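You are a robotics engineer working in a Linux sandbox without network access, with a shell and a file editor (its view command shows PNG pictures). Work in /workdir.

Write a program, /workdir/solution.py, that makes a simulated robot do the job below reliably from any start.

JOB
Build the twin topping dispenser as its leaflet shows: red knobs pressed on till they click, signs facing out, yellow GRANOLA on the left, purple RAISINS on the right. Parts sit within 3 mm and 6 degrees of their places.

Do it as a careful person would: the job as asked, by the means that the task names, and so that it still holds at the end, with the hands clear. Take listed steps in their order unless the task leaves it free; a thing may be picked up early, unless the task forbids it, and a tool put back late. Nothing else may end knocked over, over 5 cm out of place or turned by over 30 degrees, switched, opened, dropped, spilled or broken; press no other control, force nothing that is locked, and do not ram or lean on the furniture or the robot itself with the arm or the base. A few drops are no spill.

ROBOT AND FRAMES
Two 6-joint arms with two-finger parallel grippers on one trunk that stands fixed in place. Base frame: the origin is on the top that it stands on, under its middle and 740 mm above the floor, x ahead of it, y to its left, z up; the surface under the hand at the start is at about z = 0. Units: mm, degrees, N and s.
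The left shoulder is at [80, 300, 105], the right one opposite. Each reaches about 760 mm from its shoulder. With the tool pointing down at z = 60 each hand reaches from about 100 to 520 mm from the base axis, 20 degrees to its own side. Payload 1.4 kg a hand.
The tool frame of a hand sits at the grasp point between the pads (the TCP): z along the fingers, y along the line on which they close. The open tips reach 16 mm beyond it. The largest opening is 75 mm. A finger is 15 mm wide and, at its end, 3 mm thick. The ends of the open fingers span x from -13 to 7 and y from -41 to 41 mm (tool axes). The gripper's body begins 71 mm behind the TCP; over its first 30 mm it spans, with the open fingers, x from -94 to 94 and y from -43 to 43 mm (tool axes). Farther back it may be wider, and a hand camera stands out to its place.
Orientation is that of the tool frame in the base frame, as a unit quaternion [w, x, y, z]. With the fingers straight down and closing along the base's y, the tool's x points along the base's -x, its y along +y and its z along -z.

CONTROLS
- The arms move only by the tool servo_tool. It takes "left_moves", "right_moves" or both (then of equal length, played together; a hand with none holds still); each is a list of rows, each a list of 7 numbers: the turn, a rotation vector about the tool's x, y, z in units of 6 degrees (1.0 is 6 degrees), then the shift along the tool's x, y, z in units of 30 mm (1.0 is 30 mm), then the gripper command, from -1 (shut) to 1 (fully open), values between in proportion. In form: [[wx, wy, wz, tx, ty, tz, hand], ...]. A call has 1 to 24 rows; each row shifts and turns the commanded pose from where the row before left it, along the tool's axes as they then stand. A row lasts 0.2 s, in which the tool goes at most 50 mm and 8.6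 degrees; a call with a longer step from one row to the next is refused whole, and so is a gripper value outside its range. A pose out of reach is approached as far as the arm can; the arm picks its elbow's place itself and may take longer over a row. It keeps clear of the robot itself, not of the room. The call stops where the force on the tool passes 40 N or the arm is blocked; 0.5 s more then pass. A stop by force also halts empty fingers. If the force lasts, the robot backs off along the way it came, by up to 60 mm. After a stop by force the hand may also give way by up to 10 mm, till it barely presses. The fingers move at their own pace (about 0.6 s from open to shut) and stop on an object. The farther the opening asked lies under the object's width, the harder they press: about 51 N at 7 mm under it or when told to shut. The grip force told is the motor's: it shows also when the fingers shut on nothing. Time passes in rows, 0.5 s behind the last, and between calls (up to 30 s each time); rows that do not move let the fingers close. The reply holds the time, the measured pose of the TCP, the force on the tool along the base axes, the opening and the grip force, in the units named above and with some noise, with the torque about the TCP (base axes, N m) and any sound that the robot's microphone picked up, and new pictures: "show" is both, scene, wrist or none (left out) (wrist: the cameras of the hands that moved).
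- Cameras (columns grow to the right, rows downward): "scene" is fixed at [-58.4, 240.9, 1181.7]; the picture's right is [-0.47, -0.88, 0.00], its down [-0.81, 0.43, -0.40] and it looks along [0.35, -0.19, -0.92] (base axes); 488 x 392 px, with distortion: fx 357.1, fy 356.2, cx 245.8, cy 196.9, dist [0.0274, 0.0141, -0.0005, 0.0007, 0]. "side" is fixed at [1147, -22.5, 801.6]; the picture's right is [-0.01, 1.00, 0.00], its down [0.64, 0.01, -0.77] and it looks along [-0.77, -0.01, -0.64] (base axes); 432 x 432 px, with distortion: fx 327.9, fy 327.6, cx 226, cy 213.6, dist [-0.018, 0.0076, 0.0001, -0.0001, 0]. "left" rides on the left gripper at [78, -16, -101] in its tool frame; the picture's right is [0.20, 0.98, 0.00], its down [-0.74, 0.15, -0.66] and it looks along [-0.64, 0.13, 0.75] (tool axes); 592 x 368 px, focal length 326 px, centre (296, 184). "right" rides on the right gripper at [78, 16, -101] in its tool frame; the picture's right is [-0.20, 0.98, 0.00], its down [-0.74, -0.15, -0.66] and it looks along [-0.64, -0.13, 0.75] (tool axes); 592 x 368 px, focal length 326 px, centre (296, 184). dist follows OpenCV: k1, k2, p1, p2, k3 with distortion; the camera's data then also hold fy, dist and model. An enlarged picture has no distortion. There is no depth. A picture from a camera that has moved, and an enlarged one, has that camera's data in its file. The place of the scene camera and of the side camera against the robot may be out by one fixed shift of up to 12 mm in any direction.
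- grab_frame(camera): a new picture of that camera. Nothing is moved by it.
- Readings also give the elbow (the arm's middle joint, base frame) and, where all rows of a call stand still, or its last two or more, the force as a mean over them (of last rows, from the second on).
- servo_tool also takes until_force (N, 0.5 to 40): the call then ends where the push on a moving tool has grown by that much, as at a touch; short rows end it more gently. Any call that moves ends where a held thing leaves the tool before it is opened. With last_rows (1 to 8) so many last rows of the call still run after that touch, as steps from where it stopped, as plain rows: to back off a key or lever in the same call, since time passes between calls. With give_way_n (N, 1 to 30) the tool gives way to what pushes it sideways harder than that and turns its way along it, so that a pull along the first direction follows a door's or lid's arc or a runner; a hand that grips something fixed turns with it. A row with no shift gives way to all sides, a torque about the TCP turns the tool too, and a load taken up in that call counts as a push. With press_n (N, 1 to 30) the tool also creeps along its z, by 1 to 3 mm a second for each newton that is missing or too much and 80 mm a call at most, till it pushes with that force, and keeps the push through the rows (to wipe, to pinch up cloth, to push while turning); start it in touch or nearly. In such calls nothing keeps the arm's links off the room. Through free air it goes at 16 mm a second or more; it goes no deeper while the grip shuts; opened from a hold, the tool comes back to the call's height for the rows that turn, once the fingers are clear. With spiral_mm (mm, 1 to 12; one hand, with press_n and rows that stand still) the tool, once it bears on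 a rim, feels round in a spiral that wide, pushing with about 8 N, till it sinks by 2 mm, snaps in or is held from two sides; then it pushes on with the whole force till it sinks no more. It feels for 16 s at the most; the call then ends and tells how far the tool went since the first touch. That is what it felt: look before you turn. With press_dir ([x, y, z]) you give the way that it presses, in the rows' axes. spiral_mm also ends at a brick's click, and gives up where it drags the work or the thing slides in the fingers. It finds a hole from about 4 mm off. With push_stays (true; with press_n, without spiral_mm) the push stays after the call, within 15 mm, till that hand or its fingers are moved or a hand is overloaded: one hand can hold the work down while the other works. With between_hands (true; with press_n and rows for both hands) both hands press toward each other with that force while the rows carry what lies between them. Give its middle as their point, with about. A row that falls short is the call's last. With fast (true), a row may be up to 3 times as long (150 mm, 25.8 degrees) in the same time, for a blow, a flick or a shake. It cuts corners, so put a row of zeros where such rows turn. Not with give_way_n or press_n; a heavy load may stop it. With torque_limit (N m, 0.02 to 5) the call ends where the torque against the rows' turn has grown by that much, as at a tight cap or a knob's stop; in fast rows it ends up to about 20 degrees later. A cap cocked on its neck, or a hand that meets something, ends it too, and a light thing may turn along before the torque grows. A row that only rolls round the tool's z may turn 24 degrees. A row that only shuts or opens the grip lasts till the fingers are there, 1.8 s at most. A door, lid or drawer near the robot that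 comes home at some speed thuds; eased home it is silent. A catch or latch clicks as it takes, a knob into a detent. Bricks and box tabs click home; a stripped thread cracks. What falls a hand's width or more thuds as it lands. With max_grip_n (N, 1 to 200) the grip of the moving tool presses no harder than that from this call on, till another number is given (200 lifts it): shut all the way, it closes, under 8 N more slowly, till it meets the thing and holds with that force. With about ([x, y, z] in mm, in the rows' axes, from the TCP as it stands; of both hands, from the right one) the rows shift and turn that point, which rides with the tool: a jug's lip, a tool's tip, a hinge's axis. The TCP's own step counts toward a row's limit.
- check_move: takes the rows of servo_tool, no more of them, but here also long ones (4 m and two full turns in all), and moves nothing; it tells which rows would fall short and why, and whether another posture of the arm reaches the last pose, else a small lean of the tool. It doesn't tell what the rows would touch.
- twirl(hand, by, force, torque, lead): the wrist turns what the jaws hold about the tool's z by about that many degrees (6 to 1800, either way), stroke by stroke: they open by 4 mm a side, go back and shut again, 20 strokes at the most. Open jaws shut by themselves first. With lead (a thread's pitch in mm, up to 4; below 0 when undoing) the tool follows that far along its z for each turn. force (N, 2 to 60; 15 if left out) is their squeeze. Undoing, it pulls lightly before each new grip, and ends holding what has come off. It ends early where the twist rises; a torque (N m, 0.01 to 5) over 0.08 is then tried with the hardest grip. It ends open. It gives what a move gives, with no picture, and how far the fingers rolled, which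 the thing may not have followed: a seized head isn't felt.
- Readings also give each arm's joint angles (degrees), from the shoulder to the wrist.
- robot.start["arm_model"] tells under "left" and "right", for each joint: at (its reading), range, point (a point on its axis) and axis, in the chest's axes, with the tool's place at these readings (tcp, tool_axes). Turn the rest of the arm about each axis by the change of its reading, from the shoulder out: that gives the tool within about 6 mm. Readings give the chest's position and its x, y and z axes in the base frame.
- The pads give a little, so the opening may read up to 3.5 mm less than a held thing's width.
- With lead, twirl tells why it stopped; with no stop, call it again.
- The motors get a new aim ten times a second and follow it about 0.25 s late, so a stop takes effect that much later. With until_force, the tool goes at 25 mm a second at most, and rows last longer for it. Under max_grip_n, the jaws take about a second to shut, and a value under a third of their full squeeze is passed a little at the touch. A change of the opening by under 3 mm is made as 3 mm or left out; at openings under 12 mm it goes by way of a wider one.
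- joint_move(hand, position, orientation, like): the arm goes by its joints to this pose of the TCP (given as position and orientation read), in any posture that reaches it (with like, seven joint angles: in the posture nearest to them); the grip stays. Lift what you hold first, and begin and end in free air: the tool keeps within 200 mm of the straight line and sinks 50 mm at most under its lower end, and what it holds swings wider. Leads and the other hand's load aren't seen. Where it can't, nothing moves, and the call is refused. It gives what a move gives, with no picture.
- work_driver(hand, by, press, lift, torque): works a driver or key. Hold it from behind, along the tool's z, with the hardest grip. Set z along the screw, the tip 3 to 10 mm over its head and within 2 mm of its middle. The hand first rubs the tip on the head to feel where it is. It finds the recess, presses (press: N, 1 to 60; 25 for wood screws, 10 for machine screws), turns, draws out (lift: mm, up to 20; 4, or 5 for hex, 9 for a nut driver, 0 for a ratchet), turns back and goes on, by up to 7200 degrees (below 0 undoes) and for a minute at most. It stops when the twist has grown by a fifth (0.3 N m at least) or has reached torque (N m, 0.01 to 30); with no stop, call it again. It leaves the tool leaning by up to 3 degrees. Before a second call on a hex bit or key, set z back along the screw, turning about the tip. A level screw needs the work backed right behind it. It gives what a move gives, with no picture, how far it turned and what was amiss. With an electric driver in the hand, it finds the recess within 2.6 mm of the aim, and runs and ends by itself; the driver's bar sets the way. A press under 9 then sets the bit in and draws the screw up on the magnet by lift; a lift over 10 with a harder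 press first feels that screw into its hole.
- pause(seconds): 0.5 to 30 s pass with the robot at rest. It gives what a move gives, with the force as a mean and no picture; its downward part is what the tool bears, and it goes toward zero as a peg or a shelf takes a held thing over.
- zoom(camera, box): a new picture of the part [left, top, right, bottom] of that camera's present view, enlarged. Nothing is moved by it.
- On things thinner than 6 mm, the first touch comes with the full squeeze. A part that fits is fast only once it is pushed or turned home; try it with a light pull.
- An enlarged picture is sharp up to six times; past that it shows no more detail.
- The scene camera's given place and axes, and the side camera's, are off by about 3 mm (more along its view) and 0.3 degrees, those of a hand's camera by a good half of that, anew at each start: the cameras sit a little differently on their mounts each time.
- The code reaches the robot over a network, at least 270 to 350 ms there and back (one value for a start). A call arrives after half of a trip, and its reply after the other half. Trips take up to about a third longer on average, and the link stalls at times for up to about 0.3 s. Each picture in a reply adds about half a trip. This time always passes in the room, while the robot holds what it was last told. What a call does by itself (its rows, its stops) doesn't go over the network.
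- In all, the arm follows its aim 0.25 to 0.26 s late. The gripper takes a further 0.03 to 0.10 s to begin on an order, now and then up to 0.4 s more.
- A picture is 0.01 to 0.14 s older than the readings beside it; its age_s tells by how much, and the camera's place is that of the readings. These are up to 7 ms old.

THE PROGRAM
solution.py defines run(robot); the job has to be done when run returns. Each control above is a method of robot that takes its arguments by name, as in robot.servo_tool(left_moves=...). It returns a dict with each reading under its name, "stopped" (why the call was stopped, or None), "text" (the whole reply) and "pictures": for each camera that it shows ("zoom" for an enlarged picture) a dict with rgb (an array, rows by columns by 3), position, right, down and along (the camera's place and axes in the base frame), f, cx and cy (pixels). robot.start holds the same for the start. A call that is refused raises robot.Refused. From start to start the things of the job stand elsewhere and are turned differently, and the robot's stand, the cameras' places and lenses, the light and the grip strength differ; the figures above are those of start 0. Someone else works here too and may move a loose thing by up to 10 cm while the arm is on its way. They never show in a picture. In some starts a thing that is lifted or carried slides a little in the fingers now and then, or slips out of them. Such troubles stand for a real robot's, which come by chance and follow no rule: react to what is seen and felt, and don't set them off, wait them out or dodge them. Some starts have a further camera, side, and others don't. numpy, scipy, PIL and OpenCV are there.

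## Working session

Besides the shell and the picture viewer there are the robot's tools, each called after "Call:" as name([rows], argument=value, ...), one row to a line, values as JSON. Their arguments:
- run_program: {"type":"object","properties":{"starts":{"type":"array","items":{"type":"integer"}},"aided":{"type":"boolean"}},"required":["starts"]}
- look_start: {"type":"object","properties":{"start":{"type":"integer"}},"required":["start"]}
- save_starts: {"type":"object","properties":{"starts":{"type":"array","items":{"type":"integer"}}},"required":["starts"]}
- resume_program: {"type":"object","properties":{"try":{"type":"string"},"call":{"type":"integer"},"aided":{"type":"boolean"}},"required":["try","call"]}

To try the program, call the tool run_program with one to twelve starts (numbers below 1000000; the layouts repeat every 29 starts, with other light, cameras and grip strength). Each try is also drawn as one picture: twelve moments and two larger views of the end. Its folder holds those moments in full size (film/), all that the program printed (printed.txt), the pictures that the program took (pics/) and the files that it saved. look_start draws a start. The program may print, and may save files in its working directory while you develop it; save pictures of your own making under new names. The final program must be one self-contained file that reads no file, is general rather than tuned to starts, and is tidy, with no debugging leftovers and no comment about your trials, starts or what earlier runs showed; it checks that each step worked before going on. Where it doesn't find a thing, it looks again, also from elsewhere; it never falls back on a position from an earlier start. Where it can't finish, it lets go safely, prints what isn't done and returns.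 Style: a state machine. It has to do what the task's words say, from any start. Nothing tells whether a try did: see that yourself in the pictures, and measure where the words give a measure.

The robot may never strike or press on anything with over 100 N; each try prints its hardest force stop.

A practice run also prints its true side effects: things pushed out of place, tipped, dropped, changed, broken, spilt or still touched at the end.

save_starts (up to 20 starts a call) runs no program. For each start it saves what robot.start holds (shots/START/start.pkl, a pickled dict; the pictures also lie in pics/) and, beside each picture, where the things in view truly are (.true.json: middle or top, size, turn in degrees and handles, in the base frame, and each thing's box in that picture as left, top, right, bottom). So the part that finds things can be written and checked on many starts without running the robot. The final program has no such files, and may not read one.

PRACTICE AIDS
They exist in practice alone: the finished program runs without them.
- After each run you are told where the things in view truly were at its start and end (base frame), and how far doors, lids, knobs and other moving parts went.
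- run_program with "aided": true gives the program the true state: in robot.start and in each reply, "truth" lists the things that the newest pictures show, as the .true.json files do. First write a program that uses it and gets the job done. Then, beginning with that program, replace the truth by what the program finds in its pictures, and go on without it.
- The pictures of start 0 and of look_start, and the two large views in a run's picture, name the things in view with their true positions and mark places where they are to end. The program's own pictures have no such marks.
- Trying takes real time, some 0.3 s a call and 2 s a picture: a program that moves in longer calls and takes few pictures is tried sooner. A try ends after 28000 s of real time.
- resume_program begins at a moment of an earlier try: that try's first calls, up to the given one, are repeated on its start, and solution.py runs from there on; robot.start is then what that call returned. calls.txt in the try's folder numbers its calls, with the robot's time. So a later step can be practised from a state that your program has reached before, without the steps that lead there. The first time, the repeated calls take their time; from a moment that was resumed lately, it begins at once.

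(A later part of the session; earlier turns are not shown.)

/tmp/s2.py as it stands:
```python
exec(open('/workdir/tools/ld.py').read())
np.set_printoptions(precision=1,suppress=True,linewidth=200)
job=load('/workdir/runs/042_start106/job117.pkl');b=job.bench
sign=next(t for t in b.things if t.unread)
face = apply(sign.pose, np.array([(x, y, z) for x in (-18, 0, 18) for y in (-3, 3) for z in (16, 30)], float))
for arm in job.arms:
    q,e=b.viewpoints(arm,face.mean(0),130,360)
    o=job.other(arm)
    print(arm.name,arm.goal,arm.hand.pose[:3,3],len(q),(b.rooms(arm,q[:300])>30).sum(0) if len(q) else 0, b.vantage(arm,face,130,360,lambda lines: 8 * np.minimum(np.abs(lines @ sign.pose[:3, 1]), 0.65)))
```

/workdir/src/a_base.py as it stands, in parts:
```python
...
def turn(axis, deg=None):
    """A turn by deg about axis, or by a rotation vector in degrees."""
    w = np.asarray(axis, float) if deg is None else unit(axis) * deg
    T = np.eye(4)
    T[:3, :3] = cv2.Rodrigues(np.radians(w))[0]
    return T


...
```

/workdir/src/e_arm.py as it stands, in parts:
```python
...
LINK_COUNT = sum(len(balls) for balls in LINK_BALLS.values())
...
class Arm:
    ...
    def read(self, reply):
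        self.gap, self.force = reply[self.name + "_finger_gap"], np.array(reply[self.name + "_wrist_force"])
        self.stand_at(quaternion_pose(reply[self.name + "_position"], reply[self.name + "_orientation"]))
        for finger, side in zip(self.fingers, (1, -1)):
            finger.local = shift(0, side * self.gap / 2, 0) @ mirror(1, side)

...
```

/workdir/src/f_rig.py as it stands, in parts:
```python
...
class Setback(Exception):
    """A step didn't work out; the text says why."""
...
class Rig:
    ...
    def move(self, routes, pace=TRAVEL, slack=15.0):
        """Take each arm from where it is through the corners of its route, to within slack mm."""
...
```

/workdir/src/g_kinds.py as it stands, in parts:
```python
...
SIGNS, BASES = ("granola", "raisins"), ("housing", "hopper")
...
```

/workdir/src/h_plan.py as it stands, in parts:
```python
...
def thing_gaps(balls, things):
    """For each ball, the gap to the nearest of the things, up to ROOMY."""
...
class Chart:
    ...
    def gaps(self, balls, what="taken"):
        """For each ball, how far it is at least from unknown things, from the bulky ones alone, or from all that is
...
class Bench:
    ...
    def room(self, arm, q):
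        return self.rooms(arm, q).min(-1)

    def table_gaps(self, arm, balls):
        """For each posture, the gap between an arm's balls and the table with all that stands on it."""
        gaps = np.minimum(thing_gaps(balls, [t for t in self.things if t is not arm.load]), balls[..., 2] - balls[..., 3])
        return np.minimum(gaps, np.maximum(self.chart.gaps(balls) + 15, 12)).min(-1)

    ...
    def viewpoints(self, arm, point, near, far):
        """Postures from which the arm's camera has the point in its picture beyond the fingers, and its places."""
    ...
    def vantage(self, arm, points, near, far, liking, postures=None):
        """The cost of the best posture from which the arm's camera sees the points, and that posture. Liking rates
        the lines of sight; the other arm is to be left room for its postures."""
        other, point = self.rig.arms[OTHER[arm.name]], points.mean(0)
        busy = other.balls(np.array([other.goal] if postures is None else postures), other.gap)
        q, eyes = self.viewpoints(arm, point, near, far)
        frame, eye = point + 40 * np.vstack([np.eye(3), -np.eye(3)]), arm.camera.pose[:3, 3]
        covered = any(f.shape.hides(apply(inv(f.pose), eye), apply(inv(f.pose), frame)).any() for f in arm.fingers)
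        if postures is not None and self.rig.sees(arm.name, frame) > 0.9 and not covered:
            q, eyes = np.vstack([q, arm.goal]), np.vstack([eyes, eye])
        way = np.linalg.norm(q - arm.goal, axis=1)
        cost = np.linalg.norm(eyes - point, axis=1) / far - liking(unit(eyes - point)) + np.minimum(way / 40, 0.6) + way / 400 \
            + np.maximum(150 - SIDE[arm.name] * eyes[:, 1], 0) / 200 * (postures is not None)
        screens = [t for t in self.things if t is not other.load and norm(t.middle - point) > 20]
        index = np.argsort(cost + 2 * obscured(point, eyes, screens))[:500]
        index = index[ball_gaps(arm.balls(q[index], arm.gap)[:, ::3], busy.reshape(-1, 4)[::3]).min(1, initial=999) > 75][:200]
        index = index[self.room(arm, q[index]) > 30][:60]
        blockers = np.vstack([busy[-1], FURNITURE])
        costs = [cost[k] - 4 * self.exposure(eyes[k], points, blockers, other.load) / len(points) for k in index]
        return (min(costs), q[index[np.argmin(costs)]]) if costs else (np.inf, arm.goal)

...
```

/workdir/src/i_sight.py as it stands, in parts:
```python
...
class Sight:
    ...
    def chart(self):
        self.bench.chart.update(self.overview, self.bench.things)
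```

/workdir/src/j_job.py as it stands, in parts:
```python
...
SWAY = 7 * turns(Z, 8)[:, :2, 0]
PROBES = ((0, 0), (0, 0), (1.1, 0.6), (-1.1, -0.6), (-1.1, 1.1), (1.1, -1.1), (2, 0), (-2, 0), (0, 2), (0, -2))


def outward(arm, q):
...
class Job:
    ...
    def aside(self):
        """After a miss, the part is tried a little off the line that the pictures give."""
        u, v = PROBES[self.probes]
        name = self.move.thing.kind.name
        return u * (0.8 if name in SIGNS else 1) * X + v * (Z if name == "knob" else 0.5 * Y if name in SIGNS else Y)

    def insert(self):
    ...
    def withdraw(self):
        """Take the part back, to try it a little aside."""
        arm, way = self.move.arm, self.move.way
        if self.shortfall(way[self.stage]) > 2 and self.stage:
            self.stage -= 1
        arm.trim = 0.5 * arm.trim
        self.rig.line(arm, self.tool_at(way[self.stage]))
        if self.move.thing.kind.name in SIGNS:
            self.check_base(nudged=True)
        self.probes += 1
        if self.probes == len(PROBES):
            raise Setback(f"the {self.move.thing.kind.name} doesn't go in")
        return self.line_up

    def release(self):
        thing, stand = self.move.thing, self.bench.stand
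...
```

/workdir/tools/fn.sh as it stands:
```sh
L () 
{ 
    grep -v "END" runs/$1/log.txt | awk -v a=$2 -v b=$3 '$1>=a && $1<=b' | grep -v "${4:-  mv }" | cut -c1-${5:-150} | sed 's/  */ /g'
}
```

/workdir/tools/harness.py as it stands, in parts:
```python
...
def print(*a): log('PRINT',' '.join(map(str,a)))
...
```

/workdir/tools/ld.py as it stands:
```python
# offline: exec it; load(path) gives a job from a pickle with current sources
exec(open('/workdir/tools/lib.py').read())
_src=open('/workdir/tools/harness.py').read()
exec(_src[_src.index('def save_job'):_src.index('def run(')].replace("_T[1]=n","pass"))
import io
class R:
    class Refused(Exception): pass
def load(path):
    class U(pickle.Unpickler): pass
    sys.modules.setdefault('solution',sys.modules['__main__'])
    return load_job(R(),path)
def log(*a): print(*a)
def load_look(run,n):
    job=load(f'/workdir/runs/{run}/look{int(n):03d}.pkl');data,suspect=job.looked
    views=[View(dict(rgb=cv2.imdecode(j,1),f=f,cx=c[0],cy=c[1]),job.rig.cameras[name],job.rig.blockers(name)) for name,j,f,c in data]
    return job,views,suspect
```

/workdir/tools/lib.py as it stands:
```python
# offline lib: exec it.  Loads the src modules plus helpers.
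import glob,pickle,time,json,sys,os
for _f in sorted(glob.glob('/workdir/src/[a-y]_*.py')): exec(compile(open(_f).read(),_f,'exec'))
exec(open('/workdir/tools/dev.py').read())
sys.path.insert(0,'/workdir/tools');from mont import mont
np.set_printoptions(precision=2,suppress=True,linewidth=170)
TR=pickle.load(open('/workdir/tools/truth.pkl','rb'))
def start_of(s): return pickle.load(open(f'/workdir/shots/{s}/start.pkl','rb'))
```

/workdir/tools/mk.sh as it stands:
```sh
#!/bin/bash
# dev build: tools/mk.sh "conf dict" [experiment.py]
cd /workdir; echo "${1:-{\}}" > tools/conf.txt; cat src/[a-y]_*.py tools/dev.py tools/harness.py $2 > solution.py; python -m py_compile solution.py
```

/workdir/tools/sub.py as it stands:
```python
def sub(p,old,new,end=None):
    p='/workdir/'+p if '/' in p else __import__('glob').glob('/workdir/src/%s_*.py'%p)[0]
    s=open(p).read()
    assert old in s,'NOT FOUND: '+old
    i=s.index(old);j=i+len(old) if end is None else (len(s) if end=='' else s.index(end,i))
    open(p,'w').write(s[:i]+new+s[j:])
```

```bash
cd /workdir; . tools/fn.sh; L 042_start106 0 261 | grep "ADD\|FORGET\|PRINT\|LETTER" | cut -c1-150 | tail -12; cat >> /tmp/s2.py <<'E'
for arm in job.arms:
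    q,e=b.viewpoints(arm,face.mean(0),130,360);q=q[:300]
    balls=arm.balls(q,arm.opening)
    tg=thing_gaps(balls,b.things);cg=b.chart.gaps(balls)+15
    print(arm.name,'things',np.sort(tg.min(1))[-5:],np.bincount(tg.argmin(1)).argmax(),balls.shape,'chart',np.sort(cg.min(1))[-5:],np.bincount(cg.argmin(1)).argmax())
for t in b.things: print(t.kind.name,t.middle,t.proven)
cv2.imwrite('/workdir/v/a.png',cv2.resize(b.chart.cells[::-1,::-1]*120,None,fx=2,fy=2,interpolation=0)[150:700,100:1100])
E
python /tmp/s2.py
```

```text
 59.4 c23 PRINT TURNED wheel [ 489.6 -205.9 20.3] [ 0.0 -7.6]
 83.4 c31 ADD chute [555.4 477.0 19.0] 0.73 PHANTOM?
 133.5 c52 PRINT confirm: the chute isn't where it was
 133.5 c52 FORGET chute [562.1 481.4 19.0]
 250.1 c109 ADD chute [ 115.0 -597.7 19.0] 1.32 
 254.1 c114 LETTER (np.float64(-1.0), None) yaw -87 true -86.0
 260.3 c117 LETTER (np.float64(-1.0), np.float32(18.88374)) yaw -87 true -86.0
 260.3 c120 LETTER (np.float64(-1.0), None) yaw -87 true -86.0
 260.3 c123 LETTER (np.float64(-1.0), None) yaw -87 true -86.0
 260.3 c126 LETTER (np.float64(-1.0), None) yaw -87 true -86.0
 260.3 c129 LETTER (np.float64(-1.0), None) yaw -87 true -86.0
 260.3 c129 PRINT the raisins sign can't be read; it is taken to face as it was left, or else toward the robot
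left [ 63.6 -29.7 111.4  81.1  16.4 105.5] [ 77.1 501.4 218.8] 59 [ 0 59 59] (inf, array([ 63.6, -29.7, 111.4,  81.1,  16.4, 105.5]))
right [-70.2   1.5 130.1  33.7  68.1  88.4] [ 321.1 -493.9  153.5] 718 [  0 284 300] (inf, array([-70.2,   1.5, 130.1,  33.7,  68.1,  88.4]))
left things [45. 45. 45. 45. 45.] 78 (62, 100, 4) chart [22.5 22.9 23.1 23.8 27.9] 87
right things [27.7 27.7 27.9 28.3 28.6] 84 (300, 100, 4) chart [90.6 90.6 90.6 90.6 90.6] 84
leaflet [ 667.8 -318.6  129.5] True
stand [ 323.2 -313.3   54. ] True
pan [326.9 -86.7  10.7] True
wheel [ 469.2 -460.9   20.3] True
wheel [ 489.6 -205.4   20.3] True
knob [ 228.  -582.    14.5] True
knob [128.4 -24.7  14.5] True
granola [ 446.3 -330.4   22. ] True
raisins [ 498.2 -327.1   21.9] True
rack [ 472.2 -327.4    6.6] True
housing [ 150.4 -271.8   20. ] True
housing [  50.9 -108.8   20. ] True
cover [ 483.4 -107.5   15.5] True
cover [ 346.8 -603.2   15.5] True
chute [301.   83.6  19. ] True
hopper [ 559.9 -633.9   53. ] True
hopper [521.7  58.7  53. ] True
pan [ 132.4 -478.2   10.7] True
chute [ 115.8 -597.    19. ] True
```

View /workdir/v/a.png

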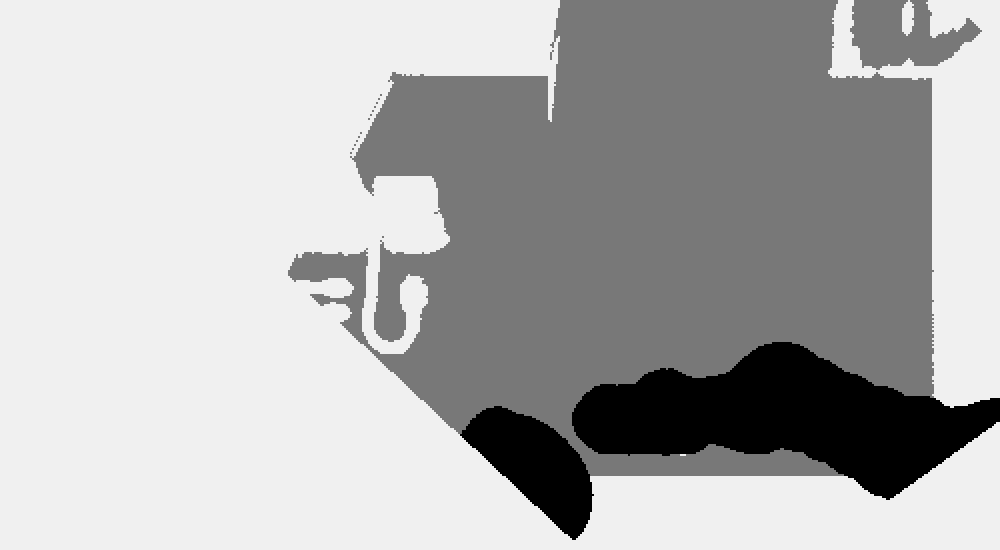

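```bash
cd /workdir; cat > /tmp/e2.py <<'E'
exec(open('/workdir/tools/sub.py').read())
sub('h','''        """For each posture, the gap between an arm's balls and the table with all that stands on it."""
        gaps = np.minimum(thing_gaps(balls, [t for t in self.things if t is not arm.load]), balls[..., 2] - balls[..., 3])
''','''        """For each posture, the gap between an arm's balls and the table with all that stands on it. The shoulder
        hardly moves and needs less room."""
        gaps = np.minimum(thing_gaps(balls, [t for t in self.things if t is not arm.load]), balls[..., 2] - balls[..., 3])
        gaps[..., -LINK_COUNT] += 25
''')
sub('h','''        index = index[self.room(arm, q[index]) > 30][:60]
''','''        room = self.room(arm, q[index])
        index = index[room > np.clip(room.max(initial=0) - 5, 18, 30)][:60]
''')
sub('j','''        u, v = PROBES[self.probes]
        name = self.move.thing.kind.name
        return u * (0.8 if name in SIGNS else 1) * X + v * (Z if name == "knob" else 0.5 * Y if name in SIGNS else Y)
''','''        u, v = PROBES[self.probes]
        name = self.move.thing.kind.name
        return 0.8 * u * X if name in SIGNS else u * X + v * (Z if name == "knob" else Y)
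''')
sub('j','''        """Take the part back, to try it a little aside."""''','''        """Take the part back, to try it a little aside, and a sign also turned a little."""''')
sub('j','''            raise Setback(f"the {self.move.thing.kind.name} doesn't go in")
''','''            raise Setback(f"the {self.move.thing.kind.name} doesn't go in")
        if self.move.thing.kind.name in SIGNS:
            self.move.twin = turn(Z, SKEWS[self.probes] - SKEWS[self.probes - 1]) @ self.move.twin
''')
sub('j','''(0, 2), (0, -2))
''','''(0, 2), (0, -2))
SKEWS = (0, 0, 0, 0, 2.5, -2.5, 0, 0, 4, -4)
''')
E
python /tmp/e2.py; python /tmp/s2.py 2>&1 | head -2; sed -n 400,530p src/h_plan.py
```

```text
left [ 63.6 -29.7 111.4  81.1  16.4 105.5] [ 77.1 501.4 218.8] 59 [ 0 59 59] (np.float64(-3.4702101371986673), array([-44.4,  27.9,  93.8,  -5.6, -44.7,  -2.4]))
right [-70.2   1.5 130.1  33.7  68.1  88.4] [ 321.1 -493.9  153.5] 718 [ 91 284 300] (np.float64(-5.764617834990011), array([-11.4,  18.2,  90.3,  45.4,  21.1,   8.3]))
    return np.array([around @ turn(Y, 180 - lean) @ roll for lean in range(5, 78, 12)
                     for around in turns(Z, 18) for roll in turns(Z, 12)])


def plan_drop(bench, arm):
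    """A tool pose in which the load, however it hangs, is as upright as may be and just above a free spot."""
    load, attitudes = arm.load, attitudes_down()
    hang = attitudes @ load.local
    bottom = carry(hang, skin_balls(load.shape))[..., 2].min(1)
    hand = carry(attitudes, arm.hand_balls(arm.gap + 12))
    lowest = np.minimum((hand[..., 2] - hand[..., 3]).min(1) - 2, bottom)
    middles = hang[:, :2, :3] @ load.shape.middle + hang[:, :2, 3]
    tools = np.concatenate([moved(attitudes, np.c_[spot - middles, 2 - lowest]) for spot in bench.free_spots(load)])
    cost = np.resize(0.3 * (bottom - lowest) - 10 * hang[:, 2, 2], len(tools))
    q = arm.solve(np.stack([tools, moved(tools, STAND_OFF * Z)], 1))
    order = np.argsort(cost)
    order = order[leeway(q[order]).min(1) > 5][:300]
    order = order[bench.room(arm, q[order, 1]) > 12]
    if not len(order):
        raise Setback(f"there is no place for the {load.kind.name}")
    return tools[order[0]]


def plan_brace(bench, pusher, posture, station):
    """Tool poses, fingertips and forces with which one arm can hold the stand down while the other presses a knob,
    the best first."""
    arm, knob = bench.rig.arms[OTHER[pusher.name]], bench.seat(bench.kinds["knob"], station)[:3, 3]
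    lead = pusher.bend(posture, knob) @ bench.stand.pose[:3, :3] @ THRUST
    busy = pusher.balls(posture + np.outer((0, 18, 36), lead), 40.0).reshape(-1, 4)
    spots = np.array([(x, y, 85) for x in (-116, 0, 116) for y in (-22, 10, 42)] + [(x, -68, 9) for x in (-120, 0, 120)], float)
    worth = (1 - 0.55 * ramp(np.abs(spots[:, 0] - 1.5 * STATIONS[station]), 0, 230)) * (1 - 0.3 * ramp(spots[:, 1], 0, 50))
    attitudes = attitudes_down()
    fingers = carry(attitudes, arm.hand_balls(0.0)[:2 * len(FINGER_BALLS)])
    lowest = fingers[np.arange(len(fingers)), np.argmin(fingers[..., 2] - fingers[..., 3], axis=1)]
    spot, attitude = np.indices((len(spots), len(attitudes))).reshape(2, -1)
    tips = apply(bench.stand.pose, spots)[spot]
    tools = moved(attitudes[attitude], tips - lowest[attitude, :3] + lowest[attitude, 3:] * Z)
    q = arm.solve(np.stack([moved(tools, 9 * Z), moved(tools, STAND_OFF * Z)], 1))
    index = np.flatnonzero(leeway(q).min(1) > 4)
    bend = -arm.bend(q[index, 0], tips[index])[..., 2]
    force = np.minimum(22 / np.abs(bend).max(1), 25)
    led = q[index, 0] + 1.4 * force[:, None] * bend
    cost = (np.maximum(10 - leeway(led), 0) / 6) ** 2 + (q[index, 0, 5] / 130) ** 2 - worth[spot[index]] * force / 4
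    order = np.argsort(cost)
    order = order[(cost[order] < -0.5) & (leeway(led[order]) > 1)]
    for part in np.array_split(order, len(order) // 40 + 1):
        for postures in (led, q[index, 0], q[index, 1]):
            balls = arm.balls(postures[part], 0.0)[:, ::2]
            gaps = ball_gaps(balls, busy[::2]) + 40 * (np.linalg.norm(balls[..., :3] - arm.shoulder[:3, 3], axis=2) < 120)
            part = part[gaps.min(1, initial=99) > 28]
        balls = arm.balls(q[index[part]], 0.0)
        part = part[np.all(np.minimum(bench.table_gaps(arm, balls), bench.body_gaps(arm, balls)) > (6.5, 10), axis=1)]
        part = part[bench.body_gaps(arm, arm.balls(led[part], 0.0)) > 0]
        if len(part):
            yield tools[index[part[0]]], tips[index[part[0]]], force[part[0]]


def plan_move(bench, thing, station, carrier=None, width=None, patience=6.0):
    """The first move that brings the thing to its seat, by way of the table if it has to be taken anew.
    With no station, the move that puts it on a free spot."""
    holds = thing.kind.holds if carrier is None else [(inv(thing.local), width, 0.0)]
    source = Site(bench, thing, holds, thing.pose) if carrier is None else None
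    taking = source.cost if source else np.array([[0 if arm is carrier else np.inf] for arm in bench.rig.arms.values()])

    def best_move(target, rest):
        total = taking + target.cost[:, :len(taking.T)] + rest
        return Move(total.min(), source, target, *np.unravel_index(total.argmin(), total.shape), holds)

    def spots():
        return [Site(bench, thing, holds, flat(x, y, yaw) @ rest) for x, y in bench.free_spots(thing)
                for rest in (thing.kind.rests if thing.tumbled else thing.kind.perches) for period in [thing.kind.period(rest)]
                for yaw in np.arange(0, period - 1, 45 if period > 180 else 30)]

    if station is None:
        return min((best_move(site, 0) for site in spots()), key=lambda move: move.cost)
    seat = Site(bench, thing, holds, station=station)
    direct, unbraced = best_move(seat, 0), np.zeros((2, 1))
    if thing.kind.name == "knob" and np.isfinite(direct.cost):
        if not next(plan_brace(bench, direct.arm, direct.arm.solve(seat.pose @ direct.twin @ direct.hold), station), None):
            unbraced[list(SIDE).index(direct.arm.name)] = 2 * RELAY_COST
            direct = best_move(seat, unbraced)
    penalty = RELAY_COST * (1 + thing.relays + (thing.kind.name in SIGNS))
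    if direct.cost < patience + penalty - RELAY_COST or np.isinf(taking).all():
        return direct
    if carrier is not None:
        holds = holds + thing.kind.holds
        seat = Site(bench, thing, holds, station=station)
    relays = spots()
    costs = np.array([site.cost.ravel() for site in relays])
    rest = (costs + (seat.cost + unbraced).ravel()).min(1) + penalty
    hops = np.array([(costs + row).min(1) for row in costs]) + penalty
    for _ in range(2):
        rest = np.minimum(rest, (hops + rest).min(1))
    return min([direct] + [best_move(site, value) for site, value in zip(relays, rest)], key=lambda move: move.cost)


def plan_rescue(bench):
    """A move for a sign or cover that the hoppers, once in their seats, would shut off from both hands; or None."""
    def cost(thing):
        return Site(bench, thing, thing.kind.holds, thing.pose).cost.min()

    hoppers, bench.busy = bench.all("hopper"), bench.stand.middle[None]
    for thing in [t for name in (*SIGNS, "cover") for t in bench.all(name) if t.parent is None and not t.relays]:
        with bench.supposing(hoppers[0], 0), bench.supposing(hoppers[-1], 1):
            later = cost(thing)
        if later > 2 * RELAY_COST:
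            move = plan_move(bench, thing, None)
            if move.cost < later - RELAY_COST:
                return move
    bench.busy = np.zeros((0, 3))
    return None


def plan_clearing(bench, plan, cost, thing, station):
    """A move that takes away the loose part which makes a plan cost so much, or None."""
    bench.busy = np.array([thing.middle, apply(bench.seat(thing.kind, station), thing.shape.middle)])
    options = []
    loose = [t for t in bench.things if t.parent is None or t.kind.name == "cover" and thing.parent is not None]
    for blocker in [t for t in loose if t is not thing and t.kind.holds and t.relays < 3]:
        if np.linalg.norm(bench.busy - blocker.middle, axis=1).min() < 150 + blocker.shape.radius:
            things, bench.things = bench.things, [t for t in bench.things if t is not blocker]
            eased, bench.things = plan().cost, things
            if eased + 2 * RELAY_COST < cost:
                move = plan_move(bench, blocker, None)
                options.append((eased + move.cost + 2 * RELAY_COST, move))
    total, move = min(options, key=lambda pair: pair[0], default=(np.inf, None))
    return move if total < cost else None
```

```bash
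cd /workdir; for f in runs/0[2-4]*/log.txt; do n=$(grep -c "STOP.*left the tool" $f); r=$(basename $(dirname $f)); p=$(tail -n3 $(dirname $f)/printed.txt 2>/dev/null| grep -o "placed [0-9]*"); if [ $n -gt 0 ]; then echo "$r $p: $(grep -A3 'STOP.*left the tool' $f | grep 'FORGET' | awk '{printf "%s@%s(z%s) ", $4,$1,$NF}')"; fi; done; ls -d runs/0[2-4]* | wc -l; ls -d runs/03[3-9]* runs/04* | wc -l
```

```text
028_start0 placed 9: 
031_start41 placed 1: pan@333.5(z26.9]) 
031_start46 placed 13: wheel@850.6(z69.9]) 
031_start49 placed 16: pan@235.5(z260.9]) 
035_start38 placed 16: cover@1652.0(z157.8]) 
035_start41 placed 16: pan@189.3(z137.9]) pan@272.8(z187.6]) 
036_start43 placed 7: 
038_start57 placed 1: 
041_start64 placed 16: cover@1316.1(z38.6]) 
042_start100 placed 16: pan@166.2(z98.9]) 
042_start107 placed 16: housing@242.2(z79.9]) hopper@1040.5(z109.9]) 
99
59
```

```bash
cd /workdir; (timeout 500 python tools/fake.py "[19]" > /tmp/f1.txt 2>&1 &) ; timeout 500 python tools/fake.py "[22]" > /tmp/f2.txt 2>&1; while pgrep -f "python tools/fak[e].py \[" >/dev/null; do sleep 3; done; tail -n 2 /tmp/f1.txt | cut -c1-300;  tail -n 2 /tmp/f2.txt | cut -c1-300; tools/mk.sh "dict(tmax=3000)"; cp -r src /tmp/src043; rm -rf runs/0[0-2]*/*.pkl runs/03[0-5]*/*.pkl
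```

```text
19 rows 895 [250, 74, 3, 0] pa171 ch136 ho163 wh168 kn197 ho349 gr278 ra373 co301
19 t839 cpu161 RpanR7 panR2 panR6 PpanR0 chuR2 houR1 wheR1 knoL3 RknoR4 knoR0 hopR1 RhopR6 hopR0 RgraR10 graR2 RraiR10 raiR2 covR0
22 rows 1128 [358, 103, 0, 0] pa67 co289 ho193 ch155 wh206 kn207 ho279 ra345 gr349
22 t1052 cpu322 RpanR8 panR2 RcovL0 RhouL0 RpanL7 panL1 chuL2 houL0 houR0 RwheR5 wheL1 RwheL5 wheR1 RknoR4 knoL0 RknoR4 knoR0 hopL0 RhopR7 hopR1 RraiL11 raiL3 RgraL12 graL3 covL0 covR0
```

Call:
run_program(starts=[108,109,110,111,112,113,114,115,116,117], aided=true)

```text
start 108: the program ran to its end; ended at 1949 s after 1238 calls; force stops 0; side effects: none; picture: runs/043_start108/film.png
truly, at the start (base frame, mm): dispenser stand middle [325.0, 90.0, 54.0], turned -90.0 degrees; catch pan middle [289.0, 440.0, 11.0], turned -88.0 degrees; black chute middle [168.0, 241.0, 19.0], turned 101.0 degrees; wheel housing middle [297.0, 299.0, 20.0], turned 53.0 degrees; paddle wheel middle [468.0, 196.0, 21.0], turned -87.0 degrees; clear hopper middle [537.0, 463.0, 53.0], turned 95.0 degrees; granola sign middle [457.0, 112.0, 22.0], turned -101.0 degrees; hopper cover middle [490.0, 302.0, 16.0], turned -89.0 degrees; catch pan middle [279.0, -247.0, 11.0], turned 39.0 degrees; black chute middle [184.0, -96.0, 19.0], turned 109.0 degrees; wheel housing middle [178.0, 59.0, 20.0], turned 132.0 degrees; paddle wheel middle [469.0, -29.0, 21.0], turned -94.0 degrees; clear hopper middle [658.0, -296.0, 53.0], turned 159.0 degrees; raisins sign middle [508.0, 102.0, 22.0], turned -101.0 degrees; hopper cover middle [488.0, -143.0, 16.0], turned -176.0 degrees; red knob middle [151.0, 154.0, 15.0], turned 25.0 degrees
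truly, at the end (base frame, mm): dispenser stand middle [327.0, 90.0, 54.0], turned -90.0 degrees; catch pan middle [300.0, 23.0, 21.0], turned -89.0 degrees; black chute middle [326.0, 23.0, 76.0], turned 73.0 degrees; wheel housing middle [327.0, 156.0, 115.0], turned 91.0 degrees; paddle wheel middle [318.0, 156.0, 127.0], turned -89.0 degrees; clear hopper middle [323.0, 23.0, 180.0], turned -90.0 degrees; granola sign middle [277.0, 156.0, 213.0], turned -89.0 degrees; hopper cover middle [327.0, 155.0, 241.0], turned -89.0 degrees; catch pan middle [297.0, 155.0, 21.0], turned -89.0 degrees; black chute middle [326.0, 156.0, 76.0], turned -175.0 degrees; wheel housing middle [326.0, 23.0, 115.0], turned 90.0 degrees; paddle wheel middle [315.0, 24.0, 127.0], turned -90.0 degrees; clear hopper middle [323.0, 156.0, 180.0], turned -89.0 degrees; raisins sign middle [276.0, 22.0, 213.0], turned -90.0 degrees; hopper cover middle [327.0, 22.0, 241.0], turned 180.0 degrees; red knob middle [275.0, 155.0, 127.0], turned 91.0 degrees
placed 16 cpu 254 calls 1238

start 109: the program ran to its end; ended at 1738 s after 978 calls; force stops 0; side effects: none; picture: runs/043_start109/film.png
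truly, at the start (base frame, mm): dispenser stand middle [287.0, 48.0, 54.0], turned 89.0 degrees; catch pan middle [314.0, 369.0, 11.0], turned 178.0 degrees; black chute middle [154.0, -38.0, 19.0], turned -17.0 degrees; wheel housing middle [238.0, 245.0, 20.0], turned 83.0 degrees; paddle wheel middle [501.0, 96.0, 21.0], turned -89.0 degrees; clear hopper middle [593.0, 294.0, 53.0], turned -172.0 degrees; granola sign middle [405.0, -17.0, 22.0], turned -97.0 degrees; hopper cover middle [461.0, 224.0, 16.0], turned 107.0 degrees; catch pan middle [327.0, -431.0, 11.0], turned -35.0 degrees; black chute middle [271.0, -173.0, 19.0], turned 42.0 degrees; wheel housing middle [376.0, -227.0, 20.0], turned -53.0 degrees; paddle wheel middle [501.0, -114.0, 21.0], turned -87.0 degrees; clear hopper middle [632.0, -334.0, 53.0], turned -82.0 degrees; raisins sign middle [457.0, -24.0, 22.0], turned -97.0 degrees; hopper cover middle [486.0, -206.0, 16.0], turned -88.0 degrees; red knob middle [147.0, 169.0, 15.0], turned -101.0 degrees
truly, at the end (base frame, mm): dispenser stand middle [287.0, 48.0, 54.0], turned 89.0 degrees; catch pan middle [315.0, 113.0, 21.0], turned 89.0 degrees; black chute middle [288.0, 114.0, 76.0], turned 56.0 degrees; wheel housing middle [289.0, 114.0, 115.0], turned 88.0 degrees; clear hopper middle [289.0, -19.0, 180.0], turned 88.0 degrees; granola sign middle [336.0, -19.0, 213.0], turned 88.0 degrees; hopper cover middle [289.0, 113.0, 241.0], turned 88.0 degrees; catch pan middle [312.0, -20.0, 21.0], turned 89.0 degrees; black chute middle [285.0, -19.0, 76.0], turned 100.0 degrees; wheel housing middle [286.0, -19.0, 115.0], turned -92.0 degrees; paddle wheel middle [299.0, 114.0, 127.0], turned 88.0 degrees; clear hopper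 middle [292.0, 113.0, 180.0], turned 88.0 degrees; raisins sign middle [339.0, 111.0, 213.0], turned 88.0 degrees; hopper cover middle [286.0, -20.0, 241.0], turned -92.0 degrees; red knob middle [339.0, -21.0, 127.0], turned -91.0 degrees; red knob middle [342.0, 113.0, 127.0], turned 88.0 degrees
placed 16 cpu 345 calls 978

start 110: the program ran to its end; ended at 1552 s after 957 calls; force stops 0; side effects: none; picture: runs/043_start110/film.png
truly, at the start (base frame, mm): dispenser stand middle [333.0, -34.0, 54.0], turned -90.0 degrees; catch pan middle [211.0, 325.0, 11.0], turned 78.0 degrees; black chute middle [145.0, 115.0, 19.0], turned 134.0 degrees; wheel housing middle [365.0, 207.0, 20.0], turned -165.0 degrees; paddle wheel middle [471.0, 55.0, 21.0], turned -80.0 degrees; clear hopper middle [468.0, 318.0, 53.0], turned 8.0 degrees; granola sign middle [457.0, -62.0, 22.0], turned -94.0 degrees; hopper cover middle [481.0, 174.0, 16.0], turned -82.0 degrees; catch pan middle [233.0, -475.0, 11.0], turned 15.0 degrees; black chute middle [167.0, -36.0, 19.0], turned 40.0 degrees; wheel housing middle [257.0, -324.0, 20.0], turned -139.0 degrees; paddle wheel middle [493.0, -143.0, 21.0], turned -87.0 degrees; clear hopper middle [613.0, -446.0, 53.0], turned 13.0 degrees; raisins sign middle [509.0, -65.0, 22.0], turned -94.0 degrees; hopper cover middle [426.0, -250.0, 16.0], turned -88.0 degrees; red knob middle [245.0, 209.0, 15.0], turned 99.0 degrees
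truly, at the end (base frame, mm): dispenser stand middle [333.0, -34.0, 54.0], turned -90.0 degrees; catch pan middle [306.0, -99.0, 21.0], turned -90.0 degrees; black chute middle [334.0, 31.0, 76.0], turned 149.0 degrees; wheel housing middle [332.0, 32.0, 115.0], turned -90.0 degrees; paddle wheel middle [322.0, 33.0, 127.0], turned -91.0 degrees; clear hopper middle [329.0, 32.0, 180.0], turned -91.0 degrees; granola sign middle [282.0, 32.0, 213.0], turned -91.0 degrees; hopper cover middle [332.0, 33.0, 241.0], turned -91.0 degrees; catch pan middle [306.0, 32.0, 21.0], turned -90.0 degrees; black chute middle [332.0, -99.0, 76.0], turned 21.0 degrees; wheel housing middle [332.0, -101.0, 115.0], turned -90.0 degrees; paddle wheel middle [322.0, -100.0, 127.0], turned -91.0 degrees; clear hopper middle [328.0, -101.0, 180.0], turned -90.0 degrees; raisins sign middle [282.0, -102.0, 213.0], turned -90.0 degrees; hopper cover middle [332.0, -101.0, 241.0], turned -90.0 degrees; red knob middle [279.0, 33.0, 127.0], turned 89.0 degrees
placed 16 cpu 235 calls 957

start 111: the program ran to its end; ended at 1107 s after 353 calls; force stops 0; side effects: none; picture: runs/043_start111/film.png
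truly, at the start (base frame, mm): dispenser stand middle [248.0, 43.0, 54.0], turned 170.0 degrees; catch pan middle [341.0, 361.0, 11.0], turned -87.0 degrees; black chute middle [197.0, 231.0, 19.0], turned -135.0 degrees; wheel housing middle [331.0, 254.0, 20.0], turned 105.0 degrees; paddle wheel middle [488.0, 203.0, 21.0], turned -94.0 degrees; clear hopper middle [607.0, 477.0, 53.0], turned 53.0 degrees; granola sign middle [452.0, 71.0, 22.0], turned -92.0 degrees; hopper cover middle [485.0, 295.0, 16.0], turned -90.0 degrees; catch pan middle [224.0, -269.0, 11.0], turned -137.0 degrees; black chute middle [126.0, -138.0, 19.0], turned 119.0 degrees; wheel housing middle [356.0, -123.0, 20.0], turned -88.0 degrees; paddle wheel middle [485.0, -10.0, 21.0], turned -90.0 degrees; clear hopper middle [514.0, -284.0, 53.0], turned 126.0 degrees; raisins sign middle [504.0, 70.0, 22.0], turned -92.0 degrees; hopper cover middle [469.0, -105.0, 16.0], turned -81.0 degrees; red knob middle [162.0, 484.0, 15.0], turned -73.0 degrees
truly, at the end (base frame, mm): dispenser stand middle [204.0, 17.0, 54.0], turned 168.0 degrees; catch pan middle [282.0, 73.0, 21.0], turned 169.0 degrees; black chute middle [197.0, 231.0, 19.0], turned -135.0 degrees; wheel housing middle [331.0, 254.0, 20.0], turned 105.0 degrees; paddle wheel middle [488.0, 203.0, 21.0], turned -94.0 degrees; clear hopper middle [607.0, 477.0, 53.0], turned 53.0 degrees; granola sign middle [452.0, 71.0, 22.0], turned -92.0 degrees; hopper cover middle [485.0, 295.0, 16.0], turned -90.0 degrees; catch pan middle [146.0, 56.0, 21.0], turned 168.0 degrees; black chute middle [126.0, -138.0, 19.0], turned 119.0 degrees; wheel housing middle [356.0, -123.0, 20.0], turned -88.0 degrees; paddle wheel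 middle [485.0, -10.0, 21.0], turned -90.0 degrees; clear hopper middle [514.0, -284.0, 53.0], turned 126.0 degrees; raisins sign middle [504.0, 70.0, 22.0], turned -92.0 degrees; hopper cover middle [469.0, -105.0, 16.0], turned -81.0 degrees; red knob middle [162.0, 484.0, 15.0], turned -73.0 degrees
placed 1 cpu 439 calls 353

start 112: the program ran to its end; ended at 1505 s after 906 calls; force stops 0; side effects: none; picture: runs/043_start112/film.png
truly, at the start (base frame, mm): dispenser stand middle [323.0, 77.0, 54.0], turned -90.0 degrees; catch pan middle [327.0, 467.0, 11.0], turned 58.0 degrees; black chute middle [154.0, 384.0, 19.0], turned -62.0 degrees; wheel housing middle [284.0, 344.0, 20.0], turned 128.0 degrees; paddle wheel middle [477.0, 198.0, 21.0], turned -102.0 degrees; clear hopper middle [564.0, 485.0, 53.0], turned -63.0 degrees; granola sign middle [459.0, 97.0, 22.0], turned -98.0 degrees; hopper cover middle [403.0, 314.0, 16.0], turned -171.0 degrees; catch pan middle [328.0, -341.0, 11.0], turned 172.0 degrees; black chute middle [139.0, 26.0, 19.0], turned 84.0 degrees; wheel housing middle [123.0, -146.0, 20.0], turned 166.0 degrees; paddle wheel middle [462.0, 4.0, 21.0], turned -95.0 degrees; clear hopper middle [565.0, -194.0, 53.0], turned -124.0 degrees; raisins sign middle [510.0, 90.0, 22.0], turned -98.0 degrees; hopper cover middle [302.0, -143.0, 16.0], turned 7.0 degrees; red knob middle [222.0, 259.0, 15.0], turned 158.0 degrees
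truly, at the end (base frame, mm): dispenser stand middle [323.0, 77.0, 54.0], turned -90.0 degrees; catch pan middle [297.0, 11.0, 21.0], turned -90.0 degrees; black chute middle [323.0, 10.0, 76.0], turned -137.0 degrees; wheel housing middle [324.0, 143.0, 115.0], turned 90.0 degrees; paddle wheel middle [314.0, 142.0, 127.0], turned -90.0 degrees; clear hopper middle [321.0, 142.0, 180.0], turned -90.0 degrees; granola sign middle [274.0, 142.0, 213.0], turned -90.0 degrees; hopper cover middle [324.0, 142.0, 241.0], turned 180.0 degrees; catch pan middle [296.0, 143.0, 21.0], turned -90.0 degrees; black chute middle [322.0, 142.0, 76.0], turned 156.0 degrees; wheel housing middle [323.0, 11.0, 115.0], turned -90.0 degrees; paddle wheel middle [312.0, 10.0, 127.0], turned -90.0 degrees; clear hopper middle [319.0, 11.0, 180.0], turned -90.0 degrees; raisins sign middle [273.0, 11.0, 213.0], turned -90.0 degrees; hopper cover middle [323.0, 10.0, 241.0], turned 0.0 degrees; red knob middle [272.0, 142.0, 127.0], turned 90.0 degrees
placed 16 cpu 182 calls 906

start 113: the program ran to its end; ended at 1505 s after 932 calls; force stops 0; side effects: none; picture: runs/043_start113/film.png
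truly, at the start (base frame, mm): dispenser stand middle [289.0, -61.0, 54.0], turned -89.0 degrees; catch pan middle [297.0, 302.0, 11.0], turned 20.0 degrees; black chute middle [289.0, 135.0, 19.0], turned -58.0 degrees; wheel housing middle [162.0, 145.0, 20.0], turned 72.0 degrees; paddle wheel middle [435.0, 40.0, 21.0], turned -90.0 degrees; clear hopper middle [502.0, 328.0, 53.0], turned -71.0 degrees; granola sign middle [407.0, -49.0, 22.0], turned -96.0 degrees; hopper cover middle [411.0, 140.0, 16.0], turned -83.0 degrees; catch pan middle [362.0, -519.0, 11.0], turned 131.0 degrees; black chute middle [154.0, -216.0, 19.0], turned -117.0 degrees; wheel housing middle [303.0, -314.0, 20.0], turned 149.0 degrees; paddle wheel middle [439.0, -176.0, 21.0], turned -86.0 degrees; clear hopper middle [550.0, -417.0, 53.0], turned -21.0 degrees; raisins sign middle [458.0, -54.0, 22.0], turned -96.0 degrees; hopper cover middle [435.0, -265.0, 16.0], turned -90.0 degrees; red knob middle [74.0, 149.0, 15.0], turned -178.0 degrees
truly, at the end (base frame, mm): dispenser stand middle [289.0, -61.0, 54.0], turned -89.0 degrees; catch pan middle [263.0, -128.0, 21.0], turned -90.0 degrees; black chute middle [289.0, 4.0, 76.0], turned -88.0 degrees; wheel housing middle [287.0, 5.0, 115.0], turned 91.0 degrees; paddle wheel middle [276.0, 4.0, 127.0], turned -89.0 degrees; clear hopper middle [285.0, 5.0, 180.0], turned -89.0 degrees; granola sign middle [237.0, 3.0, 213.0], turned -89.0 degrees; hopper cover middle [288.0, 4.0, 242.0], turned -89.0 degrees; catch pan middle [262.0, 5.0, 21.0], turned -89.0 degrees; black chute middle [290.0, -126.0, 76.0], turned -83.0 degrees; wheel housing middle [289.0, -128.0, 115.0], turned 90.0 degrees; paddle wheel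 middle [279.0, -127.0, 127.0], turned -90.0 degrees; clear hopper middle [286.0, -128.0, 180.0], turned -90.0 degrees; raisins sign middle [239.0, -129.0, 213.0], turned -89.0 degrees; hopper cover middle [289.0, -128.0, 241.0], turned -89.0 degrees; red knob middle [233.0, 4.0, 126.0], turned -88.0 degrees
placed 16 cpu 230 calls 932

start 114: the program ran to its end; ended at 1622 s after 998 calls; force stops 0; side effects: none; picture: runs/043_start114/film.png
truly, at the start (base frame, mm): dispenser stand middle [325.0, -110.0, 54.0], turned -90.0 degrees; catch pan middle [347.0, 117.0, 11.0], turned 126.0 degrees; black chute middle [166.0, -167.0, 19.0], turned -101.0 degrees; wheel housing middle [159.0, 66.0, 20.0], turned 7.0 degrees; paddle wheel middle [478.0, -15.0, 21.0], turned -94.0 degrees; clear hopper middle [492.0, 213.0, 53.0], turned 2.0 degrees; granola sign middle [448.0, -94.0, 22.0], turned -95.0 degrees; hopper cover middle [485.0, 95.0, 16.0], turned -90.0 degrees; catch pan middle [337.0, -470.0, 11.0], turned 4.0 degrees; black chute middle [267.0, -329.0, 19.0], turned -34.0 degrees; wheel housing middle [542.0, -415.0, 20.0], turned 119.0 degrees; paddle wheel middle [486.0, -195.0, 21.0], turned -106.0 degrees; clear hopper middle [504.0, -552.0, 53.0], turned -7.0 degrees; raisins sign middle [500.0, -98.0, 22.0], turned -95.0 degrees; hopper cover middle [417.0, -315.0, 16.0], turned 8.0 degrees; red knob middle [87.0, 92.0, 15.0], turned -177.0 degrees
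truly, at the end (base frame, mm): dispenser stand middle [325.0, -110.0, 54.0], turned -90.0 degrees; catch pan middle [299.0, -43.0, 21.0], turned -90.0 degrees; black chute middle [325.0, -43.0, 76.0], turned -117.0 degrees; wheel housing middle [324.0, -176.0, 115.0], turned -90.0 degrees; paddle wheel middle [314.0, -44.0, 127.0], turned -90.0 degrees; clear hopper middle [320.0, -45.0, 180.0], turned -90.0 degrees; granola sign middle [273.0, -44.0, 213.0], turned -91.0 degrees; hopper cover middle [324.0, -45.0, 241.0], turned -90.0 degrees; catch pan middle [298.0, -175.0, 21.0], turned -90.0 degrees; black chute middle [325.0, -175.0, 76.0], turned -6.0 degrees; wheel housing middle [324.0, -45.0, 115.0], turned 90.0 degrees; paddle wheel middle [314.0, -177.0, 127.0], turned -90.0 degrees; clear hopper middle [321.0, -177.0, 180.0], turned -90.0 degrees; raisins sign middle [274.0, -176.0, 213.0], turned -90.0 degrees; hopper cover middle [324.0, -176.0, 241.0], turned 0.0 degrees; red knob middle [271.0, -45.0, 127.0], turned -90.0 degrees
placed 16 cpu 276 calls 998

start 115: the program ran to its end; ended at 1492 s after 917 calls; force stops 0; side effects: none; picture: runs/043_start115/film.png
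truly, at the start (base frame, mm): dispenser stand middle [311.0, -64.0, 54.0], turned -91.0 degrees; catch pan middle [331.0, 307.0, 11.0], turned 94.0 degrees; black chute middle [158.0, 177.0, 19.0], turned -81.0 degrees; wheel housing middle [372.0, 187.0, 20.0], turned 27.0 degrees; paddle wheel middle [463.0, 102.0, 21.0], turned -81.0 degrees; clear hopper middle [646.0, 263.0, 53.0], turned 161.0 degrees; granola sign middle [441.0, -46.0, 22.0], turned -90.0 degrees; hopper cover middle [497.0, 290.0, 16.0], turned -130.0 degrees; catch pan middle [167.0, -427.0, 11.0], turned -54.0 degrees; black chute middle [333.0, -318.0, 19.0], turned 163.0 degrees; wheel housing middle [150.0, -56.0, 20.0], turned -107.0 degrees; paddle wheel middle [459.0, -131.0, 21.0], turned -92.0 degrees; clear hopper middle [478.0, -500.0, 53.0], turned 15.0 degrees; raisins sign middle [493.0, -45.0, 22.0], turned -90.0 degrees; hopper cover middle [485.0, -265.0, 16.0], turned -90.0 degrees; red knob middle [176.0, 87.0, 15.0], turned 175.0 degrees
truly, at the end (base frame, mm): dispenser stand middle [312.0, -64.0, 54.0], turned -91.0 degrees; catch pan middle [283.0, -129.0, 21.0], turned -91.0 degrees; black chute middle [310.0, -129.0, 76.0], turned -83.0 degrees; wheel housing middle [312.0, 3.0, 115.0], turned 88.0 degrees; paddle wheel middle [300.0, -131.0, 127.0], turned -92.0 degrees; clear hopper middle [309.0, 3.0, 180.0], turned -92.0 degrees; granola sign middle [261.0, 5.0, 213.0], turned -92.0 degrees; hopper cover middle [312.0, 2.0, 241.0], turned 178.0 degrees; catch pan middle [286.0, 2.0, 21.0], turned -91.0 degrees; black chute middle [313.0, 2.0, 76.0], turned -107.0 degrees; wheel housing middle [309.0, -131.0, 115.0], turned 89.0 degrees; paddle wheel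 middle [301.0, 3.0, 127.0], turned -92.0 degrees; clear hopper middle [306.0, -130.0, 180.0], turned -91.0 degrees; raisins sign middle [259.0, -128.0, 213.0], turned -91.0 degrees; hopper cover middle [311.0, -131.0, 241.0], turned -91.0 degrees; red knob middle [259.0, 4.0, 127.0], turned -91.0 degrees
placed 16 cpu 258 calls 917

start 116: the program ran to its end; ended at 1398 s after 873 calls; force stops 0; side effects: none; picture: runs/043_start116/film.png
truly, at the start (base frame, mm): dispenser stand middle [334.0, 2.0, 54.0], turned -93.0 degrees; catch pan middle [353.0, 309.0, 11.0], turned -80.0 degrees; black chute middle [279.0, 196.0, 19.0], turned -69.0 degrees; wheel housing middle [104.0, 75.0, 20.0], turned 23.0 degrees; paddle wheel middle [492.0, 72.0, 21.0], turned -90.0 degrees; clear hopper middle [575.0, 398.0, 53.0], turned -156.0 degrees; granola sign middle [458.0, -7.0, 22.0], turned -102.0 degrees; hopper cover middle [485.0, 195.0, 16.0], turned -90.0 degrees; catch pan middle [406.0, -384.0, 11.0], turned -153.0 degrees; black chute middle [239.0, -218.0, 19.0], turned 164.0 degrees; wheel housing middle [323.0, -189.0, 20.0], turned 87.0 degrees; paddle wheel middle [480.0, -104.0, 21.0], turned -87.0 degrees; clear hopper middle [620.0, -384.0, 53.0], turned 120.0 degrees; raisins sign middle [509.0, -19.0, 22.0], turned -102.0 degrees; hopper cover middle [485.0, -215.0, 16.0], turned -90.0 degrees; red knob middle [138.0, 177.0, 15.0], turned 55.0 degrees
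truly, at the end (base frame, mm): dispenser stand middle [263.0, -17.0, 54.0], turned -94.0 degrees; catch pan middle [241.0, 50.0, 21.0], turned -94.0 degrees; black chute middle [268.0, 48.0, 76.0], turned -43.0 degrees; wheel housing middle [267.0, 49.0, 115.0], turned 86.0 degrees; paddle wheel middle [256.0, 50.0, 127.0], turned -94.0 degrees; clear hopper middle [254.0, -82.0, 180.0], turned -94.0 degrees; granola sign middle [217.0, 54.0, 213.0], turned -95.0 degrees; hopper cover middle [268.0, 50.0, 241.0], turned -95.0 degrees; catch pan middle [232.0, -80.0, 21.0], turned -94.0 degrees; black chute middle [257.0, -82.0, 76.0], turned -110.0 degrees; wheel housing middle [258.0, -82.0, 115.0], turned 86.0 degrees; paddle wheel middle [247.0, -82.0, 127.0], turned -94.0 degrees; clear hopper middle [263.0, 50.0, 180.0], turned -95.0 degrees; raisins sign middle [208.0, -77.0, 213.0], turned -94.0 degrees; hopper cover middle [258.0, -82.0, 241.0], turned -94.0 degrees; red knob middle [205.0, -79.0, 127.0], turned 86.0 degrees
placed 16 cpu 186 calls 873

start 117: the program ran to its end; ended at 2416 s after 1137 calls; force stops 0; side effects: none; picture: runs/043_start117/film.png
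truly, at the start (base frame, mm): dispenser stand middle [290.0, -342.0, 54.0], turned 178.0 degrees; catch pan middle [396.0, 42.0, 11.0], turned -78.0 degrees; black chute middle [167.0, -149.0, 19.0], turned 1.0 degrees; wheel housing middle [284.0, -206.0, 20.0], turned 156.0 degrees; paddle wheel middle [490.0, -213.0, 21.0], turned -94.0 degrees; clear hopper middle [546.0, 39.0, 53.0], turned -177.0 degrees; granola sign middle [470.0, -332.0, 22.0], turned -90.0 degrees; hopper cover middle [484.0, -110.0, 16.0], turned 82.0 degrees; catch pan middle [354.0, -677.0, 11.0], turned -21.0 degrees; black chute middle [67.0, -489.0, 19.0], turned -114.0 degrees; wheel housing middle [333.0, -533.0, 20.0], turned -49.0 degrees; paddle wheel middle [485.0, -416.0, 21.0], turned -85.0 degrees; clear hopper middle [603.0, -648.0, 53.0], turned 77.0 degrees; raisins sign middle [522.0, -332.0, 22.0], turned -90.0 degrees; hopper cover middle [485.0, -515.0, 16.0], turned -90.0 degrees; red knob middle [270.0, -78.0, 15.0], turned -60.0 degrees
truly, at the end (base frame, mm): dispenser stand middle [290.0, -342.0, 54.0], turned 178.0 degrees; catch pan middle [225.0, -314.0, 21.0], turned 178.0 degrees; black chute middle [356.0, -343.0, 76.0], turned -60.0 degrees; wheel housing middle [225.0, -341.0, 115.0], turned 178.0 degrees; paddle wheel middle [226.0, -332.0, 127.0], turned 178.0 degrees; clear hopper middle [224.0, -337.0, 180.0], turned 178.0 degrees; granola sign middle [357.0, -294.0, 213.0], turned 179.0 degrees; hopper cover middle [484.0, -110.0, 16.0], turned 82.0 degrees; catch pan middle [357.0, -318.0, 21.0], turned 178.0 degrees; black chute middle [224.0, -341.0, 76.0], turned 6.0 degrees; wheel housing middle [356.0, -344.0, 115.0], turned -1.0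 degrees; paddle wheel middle [357.0, -334.0, 127.0], turned 179.0 degrees; clear hopper middle [357.0, -340.0, 180.0], turned 179.0 degrees; raisins sign middle [190.0, -9.0, 18.0], turned -101.0 degrees; hopper cover middle [485.0, -515.0, 16.0], turned -90.0 degrees; red knob middle [358.0, -291.0, 127.0], turned 0.0 degrees
placed 13 cpu 541 calls 1137
```

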